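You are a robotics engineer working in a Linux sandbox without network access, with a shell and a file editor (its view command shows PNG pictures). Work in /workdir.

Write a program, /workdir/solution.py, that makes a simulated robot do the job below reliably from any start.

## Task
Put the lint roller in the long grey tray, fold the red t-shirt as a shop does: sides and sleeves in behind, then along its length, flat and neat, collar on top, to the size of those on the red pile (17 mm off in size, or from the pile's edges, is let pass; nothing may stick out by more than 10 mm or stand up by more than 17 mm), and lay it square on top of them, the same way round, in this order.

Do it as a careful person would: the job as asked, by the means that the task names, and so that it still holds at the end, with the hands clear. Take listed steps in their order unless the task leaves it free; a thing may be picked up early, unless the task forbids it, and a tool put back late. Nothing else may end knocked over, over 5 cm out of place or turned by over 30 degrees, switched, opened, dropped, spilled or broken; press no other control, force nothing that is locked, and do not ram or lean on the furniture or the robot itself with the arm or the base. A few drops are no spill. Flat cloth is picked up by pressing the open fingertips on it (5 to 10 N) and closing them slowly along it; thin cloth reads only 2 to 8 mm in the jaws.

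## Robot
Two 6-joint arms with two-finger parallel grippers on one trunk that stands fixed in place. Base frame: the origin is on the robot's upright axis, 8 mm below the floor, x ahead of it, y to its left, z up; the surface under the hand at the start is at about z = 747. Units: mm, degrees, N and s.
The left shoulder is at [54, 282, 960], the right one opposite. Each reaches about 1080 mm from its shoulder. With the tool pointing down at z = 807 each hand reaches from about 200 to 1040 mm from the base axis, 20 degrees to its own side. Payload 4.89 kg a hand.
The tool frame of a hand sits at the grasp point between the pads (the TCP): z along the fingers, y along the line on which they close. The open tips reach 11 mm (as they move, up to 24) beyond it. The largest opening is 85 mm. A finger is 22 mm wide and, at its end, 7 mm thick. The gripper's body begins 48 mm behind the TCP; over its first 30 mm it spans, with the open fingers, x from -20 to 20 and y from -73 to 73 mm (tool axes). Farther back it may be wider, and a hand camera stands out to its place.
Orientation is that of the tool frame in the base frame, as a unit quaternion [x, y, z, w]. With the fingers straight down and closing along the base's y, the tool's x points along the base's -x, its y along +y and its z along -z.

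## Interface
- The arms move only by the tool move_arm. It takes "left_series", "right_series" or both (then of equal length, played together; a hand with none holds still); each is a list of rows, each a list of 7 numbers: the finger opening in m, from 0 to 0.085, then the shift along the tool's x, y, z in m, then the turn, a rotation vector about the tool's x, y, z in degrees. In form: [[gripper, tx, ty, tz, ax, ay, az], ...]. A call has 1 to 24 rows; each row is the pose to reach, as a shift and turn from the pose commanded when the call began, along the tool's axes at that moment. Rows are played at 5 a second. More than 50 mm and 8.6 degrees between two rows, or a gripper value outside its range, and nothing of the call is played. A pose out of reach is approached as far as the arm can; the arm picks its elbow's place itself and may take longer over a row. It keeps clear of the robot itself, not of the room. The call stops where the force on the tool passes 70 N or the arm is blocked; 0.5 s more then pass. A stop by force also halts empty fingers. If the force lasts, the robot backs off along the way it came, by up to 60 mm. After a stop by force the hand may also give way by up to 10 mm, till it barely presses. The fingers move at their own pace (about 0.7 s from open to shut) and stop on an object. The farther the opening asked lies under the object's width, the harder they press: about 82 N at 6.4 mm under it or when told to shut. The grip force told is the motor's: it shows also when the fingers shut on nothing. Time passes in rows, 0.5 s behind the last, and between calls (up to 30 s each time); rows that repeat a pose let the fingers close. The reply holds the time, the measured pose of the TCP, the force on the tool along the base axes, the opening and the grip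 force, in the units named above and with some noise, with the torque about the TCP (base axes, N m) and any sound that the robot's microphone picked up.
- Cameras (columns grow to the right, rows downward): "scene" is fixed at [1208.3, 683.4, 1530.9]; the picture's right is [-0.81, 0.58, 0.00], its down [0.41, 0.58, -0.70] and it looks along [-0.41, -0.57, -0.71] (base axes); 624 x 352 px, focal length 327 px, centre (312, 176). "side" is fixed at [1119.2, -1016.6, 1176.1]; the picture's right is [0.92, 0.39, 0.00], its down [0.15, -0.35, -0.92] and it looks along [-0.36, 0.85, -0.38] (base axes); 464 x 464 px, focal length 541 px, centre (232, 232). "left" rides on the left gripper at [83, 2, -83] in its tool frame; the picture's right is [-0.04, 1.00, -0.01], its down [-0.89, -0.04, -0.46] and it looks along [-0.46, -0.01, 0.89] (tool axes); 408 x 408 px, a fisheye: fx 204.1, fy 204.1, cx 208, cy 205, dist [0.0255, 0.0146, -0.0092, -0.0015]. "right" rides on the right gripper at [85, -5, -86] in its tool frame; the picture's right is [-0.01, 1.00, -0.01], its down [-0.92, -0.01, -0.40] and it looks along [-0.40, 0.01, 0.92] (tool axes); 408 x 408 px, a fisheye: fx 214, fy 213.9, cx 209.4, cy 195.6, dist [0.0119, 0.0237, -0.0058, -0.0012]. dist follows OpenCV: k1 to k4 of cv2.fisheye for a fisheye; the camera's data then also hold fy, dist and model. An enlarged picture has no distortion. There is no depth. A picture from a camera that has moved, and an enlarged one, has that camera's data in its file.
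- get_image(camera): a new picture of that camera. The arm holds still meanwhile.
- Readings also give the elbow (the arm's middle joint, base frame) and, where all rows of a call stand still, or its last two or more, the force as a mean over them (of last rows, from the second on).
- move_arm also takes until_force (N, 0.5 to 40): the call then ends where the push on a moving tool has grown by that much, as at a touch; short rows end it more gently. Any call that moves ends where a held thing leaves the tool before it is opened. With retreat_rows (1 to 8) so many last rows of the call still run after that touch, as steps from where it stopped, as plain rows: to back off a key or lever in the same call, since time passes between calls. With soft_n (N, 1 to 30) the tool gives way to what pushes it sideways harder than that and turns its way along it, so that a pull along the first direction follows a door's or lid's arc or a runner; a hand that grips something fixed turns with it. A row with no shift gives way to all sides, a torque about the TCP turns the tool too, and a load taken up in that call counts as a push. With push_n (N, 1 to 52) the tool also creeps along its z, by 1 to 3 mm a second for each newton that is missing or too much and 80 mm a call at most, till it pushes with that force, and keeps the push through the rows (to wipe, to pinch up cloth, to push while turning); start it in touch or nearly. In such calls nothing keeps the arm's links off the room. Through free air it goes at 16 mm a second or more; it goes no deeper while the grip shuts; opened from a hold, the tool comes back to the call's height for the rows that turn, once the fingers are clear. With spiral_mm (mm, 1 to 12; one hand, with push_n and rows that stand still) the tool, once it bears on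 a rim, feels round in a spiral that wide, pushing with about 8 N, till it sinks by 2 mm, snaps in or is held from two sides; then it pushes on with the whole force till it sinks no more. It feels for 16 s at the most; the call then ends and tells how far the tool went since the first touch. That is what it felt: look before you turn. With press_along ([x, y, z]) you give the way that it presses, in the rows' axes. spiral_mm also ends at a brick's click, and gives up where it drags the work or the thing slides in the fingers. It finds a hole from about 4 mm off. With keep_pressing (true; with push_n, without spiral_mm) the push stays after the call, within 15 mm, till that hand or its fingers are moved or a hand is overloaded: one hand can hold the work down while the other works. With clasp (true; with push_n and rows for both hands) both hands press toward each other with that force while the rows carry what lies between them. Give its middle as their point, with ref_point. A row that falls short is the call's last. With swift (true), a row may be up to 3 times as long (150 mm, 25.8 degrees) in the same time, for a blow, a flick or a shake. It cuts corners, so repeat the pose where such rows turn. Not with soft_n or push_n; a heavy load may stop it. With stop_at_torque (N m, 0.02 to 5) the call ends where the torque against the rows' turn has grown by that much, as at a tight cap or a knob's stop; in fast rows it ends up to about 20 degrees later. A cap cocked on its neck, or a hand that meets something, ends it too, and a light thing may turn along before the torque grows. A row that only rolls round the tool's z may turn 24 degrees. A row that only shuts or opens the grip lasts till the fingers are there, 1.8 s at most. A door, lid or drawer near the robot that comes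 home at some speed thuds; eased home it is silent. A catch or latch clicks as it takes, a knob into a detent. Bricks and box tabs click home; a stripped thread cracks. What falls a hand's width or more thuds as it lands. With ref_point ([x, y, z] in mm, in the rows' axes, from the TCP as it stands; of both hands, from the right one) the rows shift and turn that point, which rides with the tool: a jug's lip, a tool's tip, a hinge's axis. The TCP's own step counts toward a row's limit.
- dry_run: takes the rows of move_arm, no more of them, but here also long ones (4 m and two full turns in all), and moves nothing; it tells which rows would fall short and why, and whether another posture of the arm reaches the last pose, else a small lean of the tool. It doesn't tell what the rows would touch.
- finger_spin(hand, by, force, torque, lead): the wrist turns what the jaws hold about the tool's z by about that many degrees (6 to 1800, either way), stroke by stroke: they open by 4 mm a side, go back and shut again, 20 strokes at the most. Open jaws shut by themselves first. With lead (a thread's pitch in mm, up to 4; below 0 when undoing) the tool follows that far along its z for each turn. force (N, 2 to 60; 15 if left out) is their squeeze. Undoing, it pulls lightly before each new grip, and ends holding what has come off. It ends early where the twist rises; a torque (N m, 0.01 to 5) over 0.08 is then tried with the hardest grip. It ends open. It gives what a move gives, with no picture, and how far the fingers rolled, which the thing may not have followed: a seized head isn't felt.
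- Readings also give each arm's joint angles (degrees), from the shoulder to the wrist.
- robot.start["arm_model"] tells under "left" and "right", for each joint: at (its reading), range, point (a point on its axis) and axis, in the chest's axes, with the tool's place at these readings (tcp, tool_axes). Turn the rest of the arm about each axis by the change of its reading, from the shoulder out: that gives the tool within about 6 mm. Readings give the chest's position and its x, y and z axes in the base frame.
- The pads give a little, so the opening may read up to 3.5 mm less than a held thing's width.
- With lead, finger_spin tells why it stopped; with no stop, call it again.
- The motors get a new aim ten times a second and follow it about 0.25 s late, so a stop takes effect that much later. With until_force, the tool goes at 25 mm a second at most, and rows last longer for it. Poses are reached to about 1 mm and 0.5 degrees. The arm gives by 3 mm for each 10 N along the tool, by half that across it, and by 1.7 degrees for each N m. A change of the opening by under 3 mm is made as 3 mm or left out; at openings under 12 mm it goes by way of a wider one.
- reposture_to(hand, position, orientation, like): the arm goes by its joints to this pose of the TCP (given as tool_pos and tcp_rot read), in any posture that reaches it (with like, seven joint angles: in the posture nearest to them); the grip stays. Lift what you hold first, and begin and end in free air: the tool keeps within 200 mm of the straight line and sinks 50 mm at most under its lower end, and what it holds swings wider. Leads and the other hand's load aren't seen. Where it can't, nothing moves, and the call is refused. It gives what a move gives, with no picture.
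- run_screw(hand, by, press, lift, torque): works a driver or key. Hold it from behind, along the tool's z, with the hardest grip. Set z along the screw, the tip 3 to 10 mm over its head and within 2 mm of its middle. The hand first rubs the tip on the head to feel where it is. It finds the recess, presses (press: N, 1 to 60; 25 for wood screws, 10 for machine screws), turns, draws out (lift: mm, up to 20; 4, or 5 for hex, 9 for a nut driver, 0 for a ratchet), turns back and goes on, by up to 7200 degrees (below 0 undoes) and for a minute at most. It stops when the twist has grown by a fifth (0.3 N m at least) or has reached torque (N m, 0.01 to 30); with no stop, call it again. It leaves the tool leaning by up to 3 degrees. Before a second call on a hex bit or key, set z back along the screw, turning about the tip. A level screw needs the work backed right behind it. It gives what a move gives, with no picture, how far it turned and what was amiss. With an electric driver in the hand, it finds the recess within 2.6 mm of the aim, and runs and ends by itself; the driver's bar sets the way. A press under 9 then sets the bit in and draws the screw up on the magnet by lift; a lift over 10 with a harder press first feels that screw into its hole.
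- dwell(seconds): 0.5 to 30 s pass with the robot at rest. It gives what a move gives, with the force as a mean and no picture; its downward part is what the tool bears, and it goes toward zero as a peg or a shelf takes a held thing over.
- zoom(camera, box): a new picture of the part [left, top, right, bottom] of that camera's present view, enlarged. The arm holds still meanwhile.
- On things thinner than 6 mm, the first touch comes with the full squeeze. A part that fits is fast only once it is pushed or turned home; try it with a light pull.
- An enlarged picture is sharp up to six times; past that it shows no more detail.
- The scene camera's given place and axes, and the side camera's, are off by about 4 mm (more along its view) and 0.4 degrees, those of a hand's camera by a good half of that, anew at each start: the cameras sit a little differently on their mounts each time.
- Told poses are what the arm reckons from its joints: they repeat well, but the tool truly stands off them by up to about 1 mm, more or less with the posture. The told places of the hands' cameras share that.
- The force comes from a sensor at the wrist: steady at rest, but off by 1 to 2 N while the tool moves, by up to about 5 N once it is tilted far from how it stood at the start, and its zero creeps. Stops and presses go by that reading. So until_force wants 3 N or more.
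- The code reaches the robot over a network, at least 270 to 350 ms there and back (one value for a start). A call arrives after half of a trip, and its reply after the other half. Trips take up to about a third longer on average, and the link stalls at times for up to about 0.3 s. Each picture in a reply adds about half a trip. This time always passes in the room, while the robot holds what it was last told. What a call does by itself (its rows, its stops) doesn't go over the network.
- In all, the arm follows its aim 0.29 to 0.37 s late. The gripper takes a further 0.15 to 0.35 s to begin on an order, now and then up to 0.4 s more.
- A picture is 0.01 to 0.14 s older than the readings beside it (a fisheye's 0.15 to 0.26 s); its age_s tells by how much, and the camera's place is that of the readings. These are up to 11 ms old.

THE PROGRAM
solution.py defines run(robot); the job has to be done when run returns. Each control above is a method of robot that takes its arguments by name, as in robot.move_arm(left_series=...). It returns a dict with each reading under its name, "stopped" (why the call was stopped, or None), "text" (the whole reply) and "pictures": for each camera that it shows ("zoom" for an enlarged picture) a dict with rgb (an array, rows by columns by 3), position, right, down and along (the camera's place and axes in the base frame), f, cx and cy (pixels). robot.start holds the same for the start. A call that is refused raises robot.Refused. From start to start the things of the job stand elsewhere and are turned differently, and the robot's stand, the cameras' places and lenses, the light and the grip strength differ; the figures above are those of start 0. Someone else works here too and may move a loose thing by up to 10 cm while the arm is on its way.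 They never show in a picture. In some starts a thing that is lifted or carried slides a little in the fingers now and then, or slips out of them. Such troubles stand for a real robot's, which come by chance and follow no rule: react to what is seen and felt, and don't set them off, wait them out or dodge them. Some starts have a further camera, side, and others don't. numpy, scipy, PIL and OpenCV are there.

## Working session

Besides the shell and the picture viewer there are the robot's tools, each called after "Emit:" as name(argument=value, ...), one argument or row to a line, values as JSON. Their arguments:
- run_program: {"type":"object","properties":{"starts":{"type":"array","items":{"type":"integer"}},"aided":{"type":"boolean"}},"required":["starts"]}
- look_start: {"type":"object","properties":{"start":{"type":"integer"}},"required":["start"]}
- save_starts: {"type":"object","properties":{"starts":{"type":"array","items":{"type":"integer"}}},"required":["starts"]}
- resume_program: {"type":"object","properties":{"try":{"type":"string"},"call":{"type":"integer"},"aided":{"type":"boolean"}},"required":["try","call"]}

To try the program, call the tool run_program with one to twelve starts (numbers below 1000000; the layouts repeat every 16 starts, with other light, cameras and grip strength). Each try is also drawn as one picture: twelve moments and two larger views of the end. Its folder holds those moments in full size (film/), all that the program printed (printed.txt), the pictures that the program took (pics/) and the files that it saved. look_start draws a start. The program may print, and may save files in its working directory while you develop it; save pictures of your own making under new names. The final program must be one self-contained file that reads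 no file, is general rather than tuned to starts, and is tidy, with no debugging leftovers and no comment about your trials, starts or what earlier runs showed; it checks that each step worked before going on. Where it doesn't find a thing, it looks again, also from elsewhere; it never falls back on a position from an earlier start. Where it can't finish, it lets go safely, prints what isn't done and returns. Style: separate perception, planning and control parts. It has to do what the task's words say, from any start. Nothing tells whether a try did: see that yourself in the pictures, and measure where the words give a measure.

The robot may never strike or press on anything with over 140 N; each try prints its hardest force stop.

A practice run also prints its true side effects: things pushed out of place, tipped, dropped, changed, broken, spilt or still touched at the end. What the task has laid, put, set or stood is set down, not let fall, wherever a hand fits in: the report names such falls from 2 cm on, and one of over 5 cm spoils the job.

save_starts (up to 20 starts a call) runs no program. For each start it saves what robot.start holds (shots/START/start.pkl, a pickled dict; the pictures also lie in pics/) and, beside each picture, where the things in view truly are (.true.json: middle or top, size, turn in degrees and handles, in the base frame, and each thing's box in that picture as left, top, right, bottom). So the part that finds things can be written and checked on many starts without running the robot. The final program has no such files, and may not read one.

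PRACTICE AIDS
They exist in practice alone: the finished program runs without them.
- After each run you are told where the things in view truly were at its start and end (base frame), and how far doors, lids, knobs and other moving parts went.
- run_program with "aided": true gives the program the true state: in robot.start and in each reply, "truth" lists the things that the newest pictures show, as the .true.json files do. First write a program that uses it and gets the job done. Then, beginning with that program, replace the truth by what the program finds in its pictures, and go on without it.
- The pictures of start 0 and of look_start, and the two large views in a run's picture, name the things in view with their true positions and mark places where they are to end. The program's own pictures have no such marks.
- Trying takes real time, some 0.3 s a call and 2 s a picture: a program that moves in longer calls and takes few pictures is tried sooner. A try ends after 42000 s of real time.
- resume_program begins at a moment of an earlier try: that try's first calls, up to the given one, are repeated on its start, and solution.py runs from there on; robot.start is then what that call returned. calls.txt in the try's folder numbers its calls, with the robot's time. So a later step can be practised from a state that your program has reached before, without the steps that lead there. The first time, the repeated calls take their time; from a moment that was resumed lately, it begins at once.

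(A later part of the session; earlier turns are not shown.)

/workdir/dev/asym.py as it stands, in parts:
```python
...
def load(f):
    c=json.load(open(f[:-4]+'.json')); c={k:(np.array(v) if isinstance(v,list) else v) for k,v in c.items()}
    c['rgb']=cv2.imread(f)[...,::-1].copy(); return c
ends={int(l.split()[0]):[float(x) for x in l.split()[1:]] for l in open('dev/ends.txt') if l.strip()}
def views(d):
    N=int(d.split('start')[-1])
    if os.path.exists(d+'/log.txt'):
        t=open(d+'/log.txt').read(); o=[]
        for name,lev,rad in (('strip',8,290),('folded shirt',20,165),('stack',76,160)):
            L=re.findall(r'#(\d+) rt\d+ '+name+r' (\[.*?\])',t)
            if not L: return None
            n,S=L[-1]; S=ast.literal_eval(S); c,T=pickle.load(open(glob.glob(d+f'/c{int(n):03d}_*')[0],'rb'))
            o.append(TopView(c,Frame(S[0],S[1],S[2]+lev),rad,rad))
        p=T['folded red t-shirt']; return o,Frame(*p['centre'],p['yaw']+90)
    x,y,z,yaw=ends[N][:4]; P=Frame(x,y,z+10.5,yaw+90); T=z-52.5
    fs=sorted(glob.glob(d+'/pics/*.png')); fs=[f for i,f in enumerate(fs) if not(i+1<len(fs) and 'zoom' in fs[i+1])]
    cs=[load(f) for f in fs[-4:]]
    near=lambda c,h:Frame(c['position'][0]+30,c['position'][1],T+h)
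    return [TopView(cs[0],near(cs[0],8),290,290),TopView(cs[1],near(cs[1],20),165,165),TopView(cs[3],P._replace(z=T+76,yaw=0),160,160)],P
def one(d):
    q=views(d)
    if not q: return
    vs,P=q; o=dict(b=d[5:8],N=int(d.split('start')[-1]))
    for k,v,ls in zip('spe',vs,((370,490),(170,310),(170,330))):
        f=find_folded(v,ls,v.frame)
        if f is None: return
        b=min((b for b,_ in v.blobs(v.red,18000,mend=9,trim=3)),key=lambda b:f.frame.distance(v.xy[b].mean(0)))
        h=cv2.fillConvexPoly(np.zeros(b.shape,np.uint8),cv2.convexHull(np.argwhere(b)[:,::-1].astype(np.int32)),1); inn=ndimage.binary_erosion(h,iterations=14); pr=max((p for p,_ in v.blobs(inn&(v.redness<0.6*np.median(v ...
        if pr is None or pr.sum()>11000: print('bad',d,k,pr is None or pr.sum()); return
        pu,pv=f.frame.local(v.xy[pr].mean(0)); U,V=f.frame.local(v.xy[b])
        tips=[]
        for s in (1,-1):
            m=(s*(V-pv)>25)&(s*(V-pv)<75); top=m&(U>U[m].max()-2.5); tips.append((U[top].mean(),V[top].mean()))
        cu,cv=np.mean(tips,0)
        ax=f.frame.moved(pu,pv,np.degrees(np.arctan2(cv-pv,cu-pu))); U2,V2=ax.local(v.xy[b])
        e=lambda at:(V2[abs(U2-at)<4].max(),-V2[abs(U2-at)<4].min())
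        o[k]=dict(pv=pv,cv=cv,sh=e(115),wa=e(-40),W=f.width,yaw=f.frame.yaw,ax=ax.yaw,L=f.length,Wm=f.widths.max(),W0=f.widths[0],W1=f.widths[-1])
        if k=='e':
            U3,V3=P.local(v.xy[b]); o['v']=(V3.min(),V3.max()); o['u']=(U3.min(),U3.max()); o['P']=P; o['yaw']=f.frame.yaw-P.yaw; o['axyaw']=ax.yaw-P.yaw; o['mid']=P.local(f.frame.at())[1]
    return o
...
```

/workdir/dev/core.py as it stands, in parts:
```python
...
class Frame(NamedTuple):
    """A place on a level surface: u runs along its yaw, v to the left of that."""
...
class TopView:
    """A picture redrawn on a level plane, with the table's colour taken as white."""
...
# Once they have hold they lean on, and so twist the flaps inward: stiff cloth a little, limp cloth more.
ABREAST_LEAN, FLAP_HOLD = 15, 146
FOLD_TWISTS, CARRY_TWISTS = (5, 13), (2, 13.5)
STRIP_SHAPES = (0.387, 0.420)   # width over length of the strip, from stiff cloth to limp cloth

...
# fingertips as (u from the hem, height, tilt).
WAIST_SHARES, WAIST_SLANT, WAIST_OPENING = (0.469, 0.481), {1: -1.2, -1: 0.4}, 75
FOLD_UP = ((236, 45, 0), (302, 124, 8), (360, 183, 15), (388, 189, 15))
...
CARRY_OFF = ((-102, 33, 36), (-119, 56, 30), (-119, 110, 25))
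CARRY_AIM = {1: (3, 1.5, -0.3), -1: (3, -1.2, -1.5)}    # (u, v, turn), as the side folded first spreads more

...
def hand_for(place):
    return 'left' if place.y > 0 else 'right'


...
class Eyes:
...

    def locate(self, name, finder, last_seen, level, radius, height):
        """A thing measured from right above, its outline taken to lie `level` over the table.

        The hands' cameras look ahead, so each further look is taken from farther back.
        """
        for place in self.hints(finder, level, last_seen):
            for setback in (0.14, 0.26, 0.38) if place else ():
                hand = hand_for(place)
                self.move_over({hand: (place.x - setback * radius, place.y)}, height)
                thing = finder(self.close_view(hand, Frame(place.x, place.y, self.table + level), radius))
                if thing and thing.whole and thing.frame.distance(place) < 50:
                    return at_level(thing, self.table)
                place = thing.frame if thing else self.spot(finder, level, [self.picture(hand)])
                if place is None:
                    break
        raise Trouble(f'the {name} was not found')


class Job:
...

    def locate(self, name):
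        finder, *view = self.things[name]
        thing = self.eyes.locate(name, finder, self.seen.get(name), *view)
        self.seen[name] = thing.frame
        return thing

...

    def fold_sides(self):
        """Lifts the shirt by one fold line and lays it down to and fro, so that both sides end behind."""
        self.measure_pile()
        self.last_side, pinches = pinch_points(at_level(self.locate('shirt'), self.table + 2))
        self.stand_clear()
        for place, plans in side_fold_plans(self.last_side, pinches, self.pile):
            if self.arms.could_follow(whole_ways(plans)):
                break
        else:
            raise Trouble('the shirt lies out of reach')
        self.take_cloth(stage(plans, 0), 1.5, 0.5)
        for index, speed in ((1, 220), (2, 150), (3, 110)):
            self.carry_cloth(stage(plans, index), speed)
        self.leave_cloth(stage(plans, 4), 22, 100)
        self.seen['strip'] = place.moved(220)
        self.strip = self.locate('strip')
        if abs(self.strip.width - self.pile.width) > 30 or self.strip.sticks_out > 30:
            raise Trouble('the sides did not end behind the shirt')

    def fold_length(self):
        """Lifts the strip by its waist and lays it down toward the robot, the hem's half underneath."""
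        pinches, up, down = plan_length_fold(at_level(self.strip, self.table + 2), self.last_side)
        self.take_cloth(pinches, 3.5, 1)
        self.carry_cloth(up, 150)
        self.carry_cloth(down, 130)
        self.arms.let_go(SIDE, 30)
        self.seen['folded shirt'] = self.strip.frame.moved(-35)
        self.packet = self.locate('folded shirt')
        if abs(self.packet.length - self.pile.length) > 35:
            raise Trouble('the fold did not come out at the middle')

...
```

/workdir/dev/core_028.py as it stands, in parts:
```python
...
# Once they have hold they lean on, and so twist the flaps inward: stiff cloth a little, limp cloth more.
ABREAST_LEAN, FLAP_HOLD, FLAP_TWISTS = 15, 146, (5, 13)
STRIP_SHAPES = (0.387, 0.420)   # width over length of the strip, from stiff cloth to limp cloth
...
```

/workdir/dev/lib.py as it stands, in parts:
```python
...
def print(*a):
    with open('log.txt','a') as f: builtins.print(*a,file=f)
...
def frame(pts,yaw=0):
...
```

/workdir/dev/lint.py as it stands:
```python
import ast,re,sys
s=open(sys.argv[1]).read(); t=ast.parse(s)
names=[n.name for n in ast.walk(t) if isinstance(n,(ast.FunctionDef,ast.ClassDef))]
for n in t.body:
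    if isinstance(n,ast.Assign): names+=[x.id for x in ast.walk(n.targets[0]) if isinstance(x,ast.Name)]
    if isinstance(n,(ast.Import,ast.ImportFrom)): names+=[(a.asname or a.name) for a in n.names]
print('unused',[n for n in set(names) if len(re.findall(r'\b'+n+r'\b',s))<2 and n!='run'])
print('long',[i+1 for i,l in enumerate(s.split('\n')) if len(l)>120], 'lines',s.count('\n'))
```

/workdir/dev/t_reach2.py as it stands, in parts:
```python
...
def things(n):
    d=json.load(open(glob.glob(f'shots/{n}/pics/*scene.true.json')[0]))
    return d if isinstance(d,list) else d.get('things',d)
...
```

View /workdir/dev/a.png

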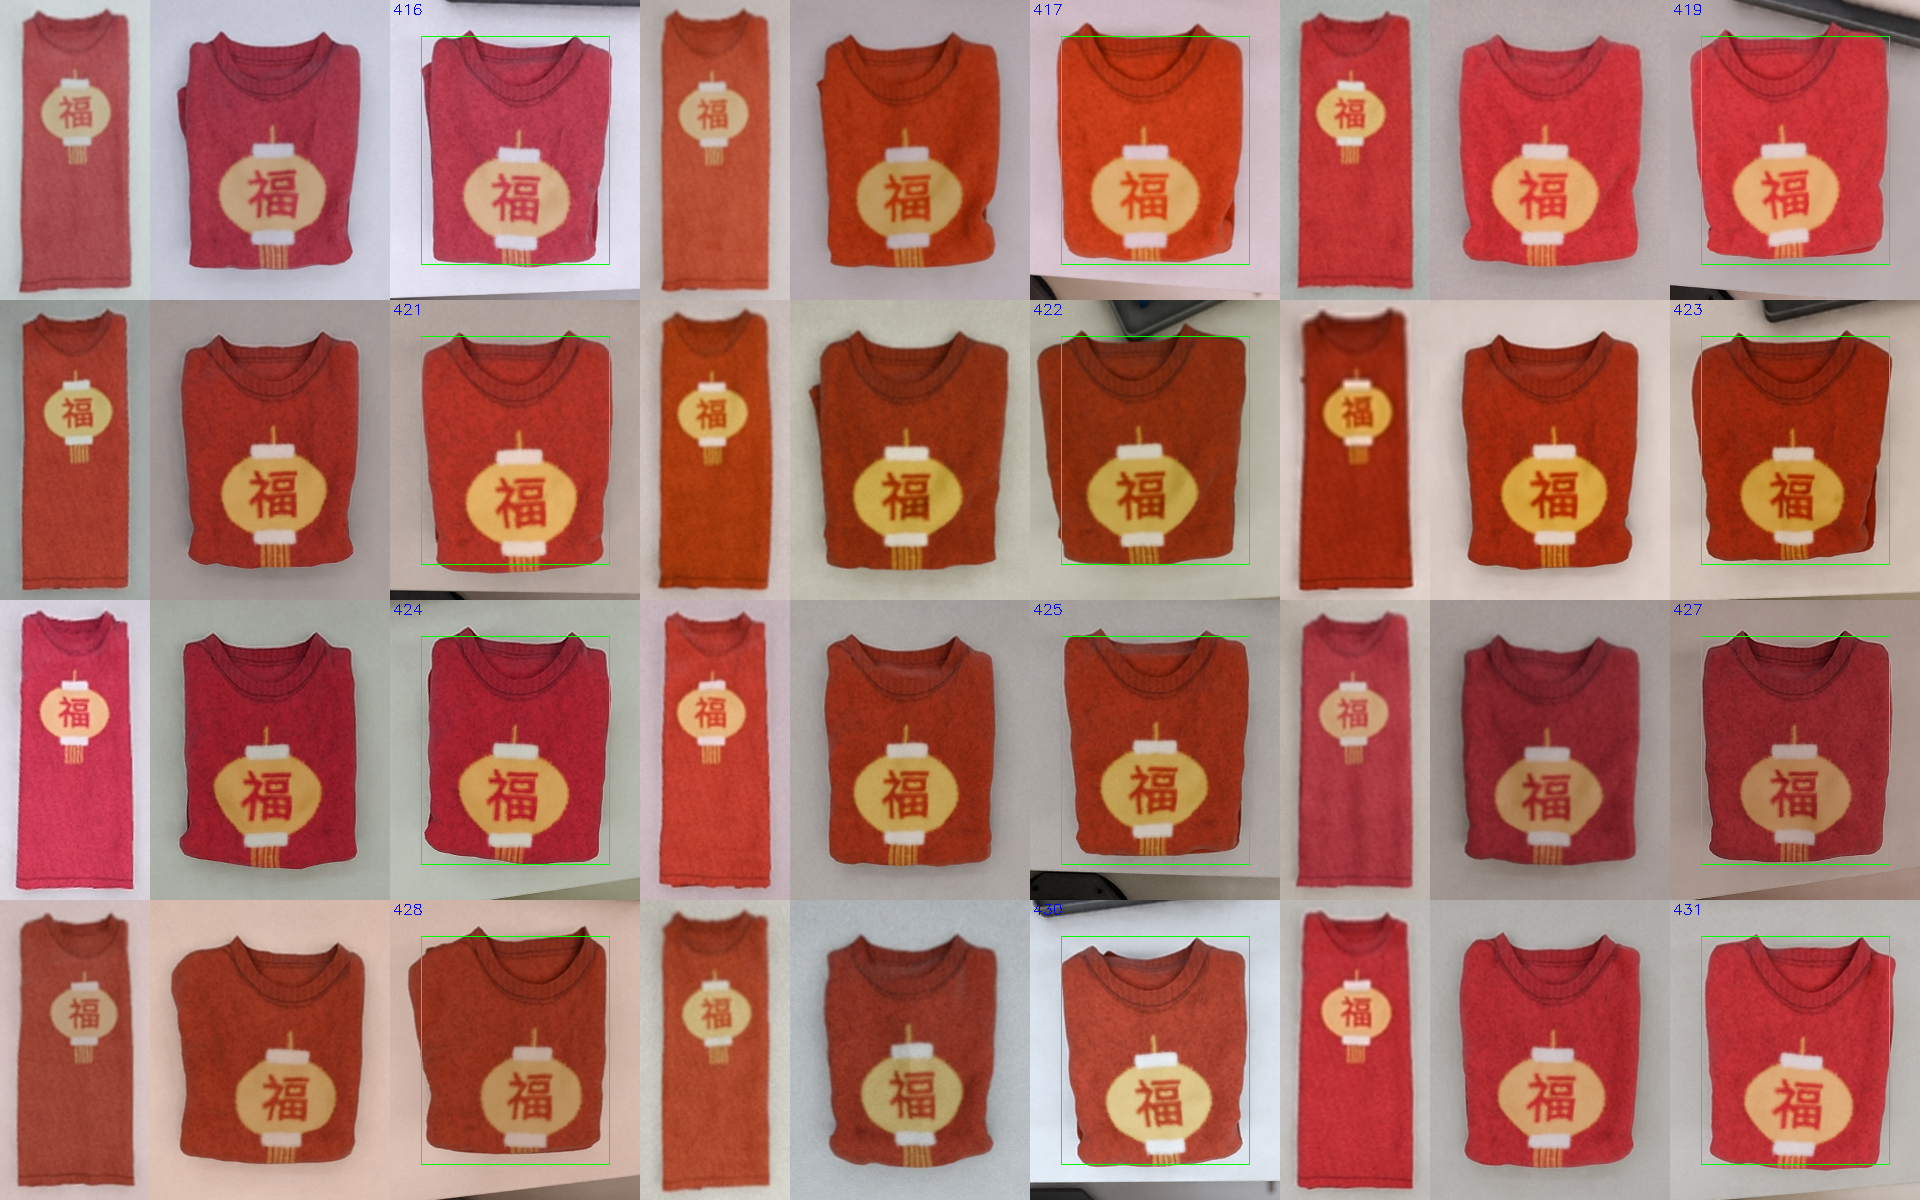

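```bash
cd /workdir; python - <<'E'
s=open('dev/asym.py').read()
s=s.replace("o.append(TopView(c,Frame(S[0],S[1],S[2]+lev),rad,rad))","o.append(TopView(c,Frame(S[0],S[1],S[2]+lev),rad,rad)); HANDS[d,name]='_left' in glob.glob(d+f'/c{int(n):03d}_*')[0]")
s=s.replace("    cs=[load(f) for f in fs[-4:]]\n","    cs=[load(f) for f in fs[-4:]]; al=sorted(glob.glob(d+'/pics/*.png'))\n    for nm,f in (('strip',fs[-4]),('folded shirt',fs[-3])): HANDS[d,nm]='left' in (al[al.index(f)-1] if 'zoom' in f else f)\n")
s=s.replace("def views(d):","HANDS={}\ndef views(d):").replace("o=dict(b=d[5:8],","o=dict(pl=HANDS[d,'folded shirt'],sl=HANDS[d,'strip'],b=d[5:8],").replace("W1=f.widths[-1])","W1=f.widths[-1],out=f.sticks_out,x=f.frame.x,y=f.frame.y)")
open('dev/asym.py','w').write(s)
E
python dev/asym.py 023 025 026 027 028 029 030 031 >/dev/null 2>&1; cat > dev/reg.py <<'E'
import pickle,numpy as np
R=pickle.load(open('/workdir/dev/asym.pkl','rb'))
for o in R:
    b=o['b']; s=o['s']; p=o['p']
    o['t1']=np.interp(s['W']/s['L'],*(((.387,.417),(4,9)) if b<'027' else ((.387,.42),(4 if b=='027' else 5,13))))
    o['t2']=o['t1'] if b<'029' else np.interp((s['W']+p['Wm'])/2/s['L'],(.387,.42),(2,13.5))
    o['aim']=(0,0,0) if b<'029' else {1:(-1,1.5,-.3),-1:(-1,-1.5,-1.7)}[o['side']] if b<'031' else {1:(3,1.5,-.3),-1:(3,-1.2,-1.5)}[o['side']]
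    o['f1']=sum(p['sh'])-sum(s['sh']); o['f2']=sum(o['e']['sh'])-sum(p['sh'])
def reg(y,xs,sel=lambda o:True):
    Q=[o for o in R if sel(o)]
    Y=np.array([eval(y,{},o) for o in Q]); X=np.array([[1.]+[eval(x,{},o) for x in xs] for o in Q]); m=X.mean(0); X[:,1:]-=m[1:]
    c=np.linalg.lstsq(X,Y,rcond=None)[0]; res=Y-X@c; s=np.sqrt(res@res/(len(Y)-len(c))); se=s*np.sqrt(np.diag(np.linalg.inv(X.T@X)))
    print(f'{y}: n{len(Y)} sd {Y.std():.2f}->{s:.2f} =',f'{c[0]:.1f}',*[f'{a:+.2f}(±{b:.2f})*[{x}-{k:.1f}]' for a,b,x,k in zip(c[1:],se[1:],xs,m[1:])])
E
cd dev; python - <<'E'
from reg import *
for pl in (True,False):
    reg("mid-aim[1]",['side'],lambda o:o['pl']==pl); reg("sum(u)/2-aim[0]",[],lambda o:o['pl']==pl); reg("yaw-aim[2]",['side'],lambda o:o['pl']==pl)
reg('f2',['t2','f1']); reg('f2',['t2','f1','t1',"s['W']"]); reg('f2',['t2','f1',"s['W']","P[0]","P[1]","side"]);reg('f2',['t2','f1',"s['W']","p['W0']-s['W']","p['L']/s['L']*436","s['W1']"])
reg('f1',['t1',"s['W']","s['W1']",'side']);
reg("s['W']",['side']); reg("s['W0']",['side']); reg("s['W1']",['side'])
reg("e['Wm']-e['W0']",["s['W']","t1","t2","s['W1']"]); reg("e['W0']",["s['W']","t1","t2","side"])
for k in ('f1','f2'):
  d={}
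  for o in R: d.setdefault(o['N'],[]).append(round(o[k]))
  print(k,{n:v for n,v in d.items() if len(v)>1})
for L in range(16): print(L,[ (round(o['s']['W']),round(o['f1']),round(o['f2'])) for o in R if o['N']%16==L])
E
```

```text
mid-aim[1]: n47 sd 3.86->3.94 = -1.7 +0.23(±1.18)*[side-0.9]
sum(u)/2-aim[0]: n47 sd 4.30->4.34 = 0.8
yaw-aim[2]: n47 sd 1.54->1.40 = 0.5 -1.41(±0.42)*[side-0.9]Traceback (most recent call last):
  File "<stdin>", line 3, in <module>
  File "/workdir/dev/reg.py", line 12, in reg
    c=np.linalg.lstsq(X,Y,rcond=None)[0]; res=Y-X@c; s=np.sqrt(res@res/(len(Y)-len(c))); se=s*np.sqrt(np.diag(np.linalg.inv(X.T@X)))
                                                                                                              ~~~~~~~~~~~~~^^^^^^^
    ainv = _umath_linalg.inv(a, signature=signature)
    raise LinAlgError("Singular matrix")
numpy.linalg.LinAlgError: Singular matrix
```

```bash
cd /workdir/dev && python - <<'E'
from reg import *
for pl in (True,False):
    reg("mid-aim[1]",[],lambda o:o['pl']==pl); reg("sum(u)/2-aim[0]",[],lambda o:o['pl']==pl); reg("yaw-aim[2]",[],lambda o:o['pl']==pl)
reg('f2',['t2','f1']); reg('f2',['t2','f1','t1',"s['W']"]); reg('f2',['t2','f1',"s['W']","P[0]","P[1]","side"]);reg('f2',['t2','f1',"s['W']","p['W0']-s['W']","p['L']/s['L']*436","s['W1']"])
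reg('f1',['t1',"s['W']","s['W1']",'side']);
reg("s['W']",['side']); reg("s['W0']",['side']); reg("s['W1']",['side'])
reg("e['Wm']-e['W0']",["s['W']","t1","t2","s['W1']"]); reg("e['W0']",["s['W']","t1","t2","side"])
for k in ('f1','f2'):
  d={}
  for o in R: d.setdefault(o['N'],[]).append(round(o[k]))
  print(k,{n:v for n,v in d.items() if len(v)>1})
for L in range(16): print(L,str([ (round(o['s']['W']),round(o['f1']),round(o['f2'])) for o in R if o['N']%16==L]).replace(', ',','))
E
```

```text
mid-aim[1]: n47 sd 3.86->3.90 = -1.7
sum(u)/2-aim[0]: n47 sd 4.30->4.34 = 0.8
yaw-aim[2]: n47 sd 1.54->1.55 = 0.5
mid-aim[1]: n43 sd 3.34->3.38 = 1.7
sum(u)/2-aim[0]: n43 sd 5.01->5.07 = 0.6
yaw-aim[2]: n43 sd 1.42->1.44 = 1.7
f2: n90 sd 4.61->4.47 = 11.7 -0.00(±0.16)*[t2-7.2] -0.22(±0.08)*[f1-10.1]
f2: n90 sd 4.61->4.45 = 11.7 -0.36(±0.40)*[t2-7.2] -0.23(±0.08)*[f1-10.1] -0.03(±0.50)*[t1-7.5] +0.27(±0.18)*[s['W']-174.4]
f2: n90 sd 4.61->4.48 = 11.7 -0.45(±0.29)*[t2-7.2] -0.21(±0.08)*[f1-10.1] +0.32(±0.17)*[s['W']-174.4] +0.01(±0.01)*[P[0]-632.6] +0.01(±0.01)*[P[1]--383.2] +0.37(±0.52)*[side--0.0]
f2: n90 sd 4.61->4.48 = 11.7 -0.37(±0.28)*[t2-7.2] -0.24(±0.08)*[f1-10.1] +0.37(±0.20)*[s['W']-174.4] -0.02(±0.13)*[p['W0']-s['W']--6.6] +0.03(±0.16)*[p['L']/s['L']*436-228.2] -0.15(±0.18)*[s['W1']-166.4]
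f1: n90 sd 6.23->5.89 = 10.1 -1.10(±0.45)*[t1-7.5] +0.81(±0.30)*[s['W']-174.4] -0.29(±0.22)*[s['W1']-166.4] -1.17(±0.71)*[side--0.0]
s['W']: n90 sd 5.25->4.99 = 174.4 -1.79(±0.53)*[side--0.0]
s['W0']: n90 sd 5.91->5.36 = 177.6 -2.60(±0.57)*[side--0.0]
s['W1']: n90 sd 4.84->4.89 = 166.4 -0.20(±0.52)*[side--0.0]
e['Wm']-e['W0']: n90 sd 7.18->7.07 = 20.9 +0.56(±0.34)*[s['W']-174.4] -1.97(±0.73)*[t1-7.5] +1.06(±0.59)*[t2-7.2] -0.30(±0.24)*[s['W1']-166.4]
e['W0']: n90 sd 6.57->4.34 = 168.5 +1.16(±0.18)*[s['W']-174.4] -0.67(±0.44)*[t1-7.5] +0.26(±0.36)*[t2-7.2] +1.20(±0.49)*[side--0.0]
f1 {305: [17, 9], 313: [5, 9], 335: [16, 3], 348: [29, 13], 351: [9, 2], 364: [14, 9, 15], 362: [22, 10, 9], 363: [15, 10, 5], 365: [15, 8], 380: [8, 9], 386: [7, 2], 387: [-3, 6], 391: [4, 1], 392: [23, 6], 393: [11, 6], 396: [22, 5], 399: [19, 2]}
f2 {305: [13, 16], 313: [10, 15], 335: [20, 14], 348: [7, 5], 351: [12, 17], 364: [16, 13, 10], 362: [17, 10, 21], 363: [10, 13, 17], 365: [11, 9], 380: [17, 5], 386: [17, 15], 387: [16, 12], 391: [5, 7], 392: [2, 8], 393: [7, 16], 396: [6, 14], 399: [5, 17]}
0 [(175,8,15),(176,9,11),(167,8,14)]
1 [(176,17,13),(175,1,19),(171,9,16),(177,8,13),(169,13,3)]
2 [(179,20,5),(174,12,7),(179,7,17),(173,2,15),(176,6,3)]
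3 [(167,10,11),(174,7,8),(170,-3,16),(169,6,12),(179,1,17),(181,6,14)]
4 [(173,12,11),(173,9,13)]
5 [(171,13,9),(169,9,4),(167,12,13)]
6 [(167,5,9),(173,6,10),(169,10,15),(169,3,20),(175,20,19)]
7 [(176,2,19),(168,4,5),(170,1,7),(166,10,23)]
8 [(171,1,8),(170,23,11),(169,7,16),(174,15,7),(176,23,2),(183,6,8),(179,7,15),(179,-1,13)]
9 [(177,5,10),(171,18,15),(173,9,15),(176,11,7),(175,6,16),(176,5,10),(169,6,17)]
10 [(179,20,10),(187,22,17),(181,12,12),(181,10,10),(176,9,11),(184,9,21),(179,12,9)]
11 [(163,15,10),(168,10,13),(171,5,17),(170,9,15),(176,8,12)]
12 [(171,16,17),(173,17,8),(173,17,5),(175,29,7),(182,14,16),(170,8,17),(171,13,5),(185,9,13),(185,22,6),(182,15,10),(164,9,5),(174,5,14),(183,6,6),(180,23,5)]
13 [(177,15,11),(173,8,9),(183,16,13)]
14 [(176,5,5),(176,10,12),(167,3,13)]
15 [(170,10,10),(186,16,20),(172,9,12),(171,17,8),(180,3,14),(177,2,17),(172,19,5),(170,2,17),(172,15,12),(180,11,9)]
```

```bash
cd /workdir && cat dev/exp_022.py && for n in 288 298 300; do grep -E "own" runs/022_start$n/log.txt | sed 's/, /,/g; s/ mid.*//' ; done
```

```text
import sys; sys.path.insert(0,'/workdir/dev')
from wrap import *
@guarded
def run(robot):
    j=Dev(robot); cc=j.carry_cloth
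    def carry(ways,speed):
        cc(ways,speed)
        if j.strip:
            a,b=[j.arms.pose(h) for h in SIDE]; t=[p.tcp+p.rot.apply([0,0,tip_reach(0)]) for p in (a,b)]
            j.peek('hang',Frame(*(t[0]+t[1])/2,heading(t[0]-t[1])-90))
    j.carry_cloth=carry
    j.stow_roller(); j.fold_sides(); log('VAR',j.last_side,r(flap_hold(j.strip))); j.fold_length()
    try: j.stack()
    except Trouble as t: log('note',t)
    j.final('END'); j.stand_clear()
   strip own [[-225,16,1],[-215,2,1],[125,73,1],[114,-71,5]] neck [210,-1,1]
   hang own [[-23,-1,-174],[-13,-2,-171],[0,67,-126],[13,-67,-101]] neck [37,8,-174]
   hang own [[163,-3,-11],[162,-8,-5],[122,66,-9],[105,-67,0]] neck [185,5,-17]
   folded shirt own [[79,-4,7],[78,-10,13],[40,64,9],[22,-68,19]] neck [103,3,3]
   hang own [[14,5,-191],[25,-9,-176],[23,59,-133],[38,-68,-100]] neck [48,5,-182]
   hang own [[19,7,-190],[28,-9,-174],[25,59,-132],[40,-67,-98]] neck [52,5,-180]
   hang own [[186,13,-7],[171,-1,-1],[136,60,-7],[113,-67,-2]] neck [195,2,-7]
   stack own [[93,17,71],[79,3,77],[42,64,72],[22,-64,76]] neck [103,7,71]
   END own [[101,13,9],[86,-2,15],[50,60,10],[29,-68,14]] neck [110,2,9]
   strip own [[-217,35,1],[-216,-18,1],[122,69,12],[99,-28,0]] neck [212,5,1]
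   hang own [[-14,22,-178],[-21,-32,-178],[27,56,-112],[-1,-29,-121]] neck [41,-15,-178]
   hang own [[163,30,-7],[169,-35,-12],[114,63,2],[119,-24,-5]] neck [190,-1,-17]
   folded shirt own [[81,29,10],[86,-36,5],[32,62,20],[35,-25,14]] neck [106,-2,1]
   hang own [[2,24,-185],[10,-20,-189],[33,54,-109],[14,-20,-121]] neck [34,-3,-180]
   hang own [[2,25,-186],[10,-18,-189],[32,55,-110],[13,-19,-123]] neck [34,-2,-181]
   hang own [[178,35,-5],[180,-19,-3],[120,56,5],[125,-18,-1]] neck [191,-3,-4]
   stack own [[88,35,72],[95,-23,72],[33,57,79],[36,-18,71]] neck [104,-4,73]
   END own [[88,36,10],[96,-22,10],[32,56,17],[37,-19,9]] neck [104,-4,11]
   strip own [[-218,58,2],[-216,-28,2],[125,71,10],[104,-36,1]] neck [208,5,2]
   hang own [[-26,50,-179],[-43,-14,-175],[23,52,-117],[-16,-1,-142]] neck [23,-3,-179]
   hang own [[162,56,-10],[165,-17,-7],[118,59,-1],[133,0,-4]] neck [186,-3,-16]
   folded shirt own [[85,50,8],[84,-23,11],[42,55,15],[52,-4,13]] neck [107,-10,2]
   hang own [[14,38,-185],[6,-12,-187],[31,50,-117],[5,7,-145]] neck [27,-7,-178]
   hang own [[15,39,-185],[7,-10,-189],[32,52,-117],[7,10,-146]] neck [29,-3,-179]
   hang own [[181,39,-7],[179,-19,-5],[128,54,2],[154,7,-4]] neck [190,-13,-10]
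   stack own [[94,36,70],[89,-21,73],[40,53,78],[66,5,71]] neck [101,-16,69]
   END own [[93,43,7],[91,-15,10],[39,57,15],[66,11,8]] neck [103,-9,6]
```

```bash
cd /workdir && cmp dev/core.py dev/core_031.py && python - <<'E'
s=open('dev/core.py').read()
def rep(a,b,n=1):
    global s
    assert s.count(a)==n,(a,s.count(a))
    s=s.replace(a,b)
rep('''ABREAST_LEAN, FLAP_HOLD = 15, 146
FOLD_TWISTS, CARRY_TWISTS = (5, 13), (2, 13.5)
''','''ABREAST_LEAN, FLAP_HOLD, FLAP_TWISTS = 15, 146, (5.5, 13)
''')
rep("FOLD_TWISTS","FLAP_TWISTS"); rep("CARRY_TWISTS","FLAP_TWISTS")
rep("{1: -1.2, -1: 0.4}","{1: -1.7, -1: 0.4}")
rep("{1: (3, 1.5, -0.3), -1: (3, -1.2, -1.5)}","{1: (2, 0.7, -0.4), -1: (2, -1.5, -1.5)}")
rep('''    def locate(self, name, finder, last_seen, level, radius, height):''','''    def locate(self, name, finder, last_seen, level, radius, height, viewer=None):''')
rep('''                hand = hand_for(place)
                self.move_over''','''                hand = viewer or hand_for(place)
                self.move_over''')
rep('''    def locate(self, name):
        finder, *view = self.things[name]
        thing = self.eyes.locate(name, finder, self.seen.get(name), *view)''','''    def locate(self, name, viewer=None):
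        finder, *view = self.things[name]
        thing = self.eyes.locate(name, finder, self.seen.get(name), *view, viewer)''')
rep("self.packet = self.locate('folded shirt')","self.measure_packet()",2)
rep('''    def fold_sides(self):''','''    def measure_packet(self):
        """Finds the folded shirt with the camera that also sees the pile, so that its errors cancel."""
        self.packet = self.locate('folded shirt', hand_for(self.pile.frame))

    def fold_sides(self):''')
open('dev/core.py','w').write(s)
E
python dev/lint.py dev/core.py; cp dev/core.py solution.py; cp dev/core.py dev/core_032.py; diff dev/core_031.py solution.py | grep -c '^>'; python -c "import solution"
```

```text
unused []
long [] lines 1151
15
```

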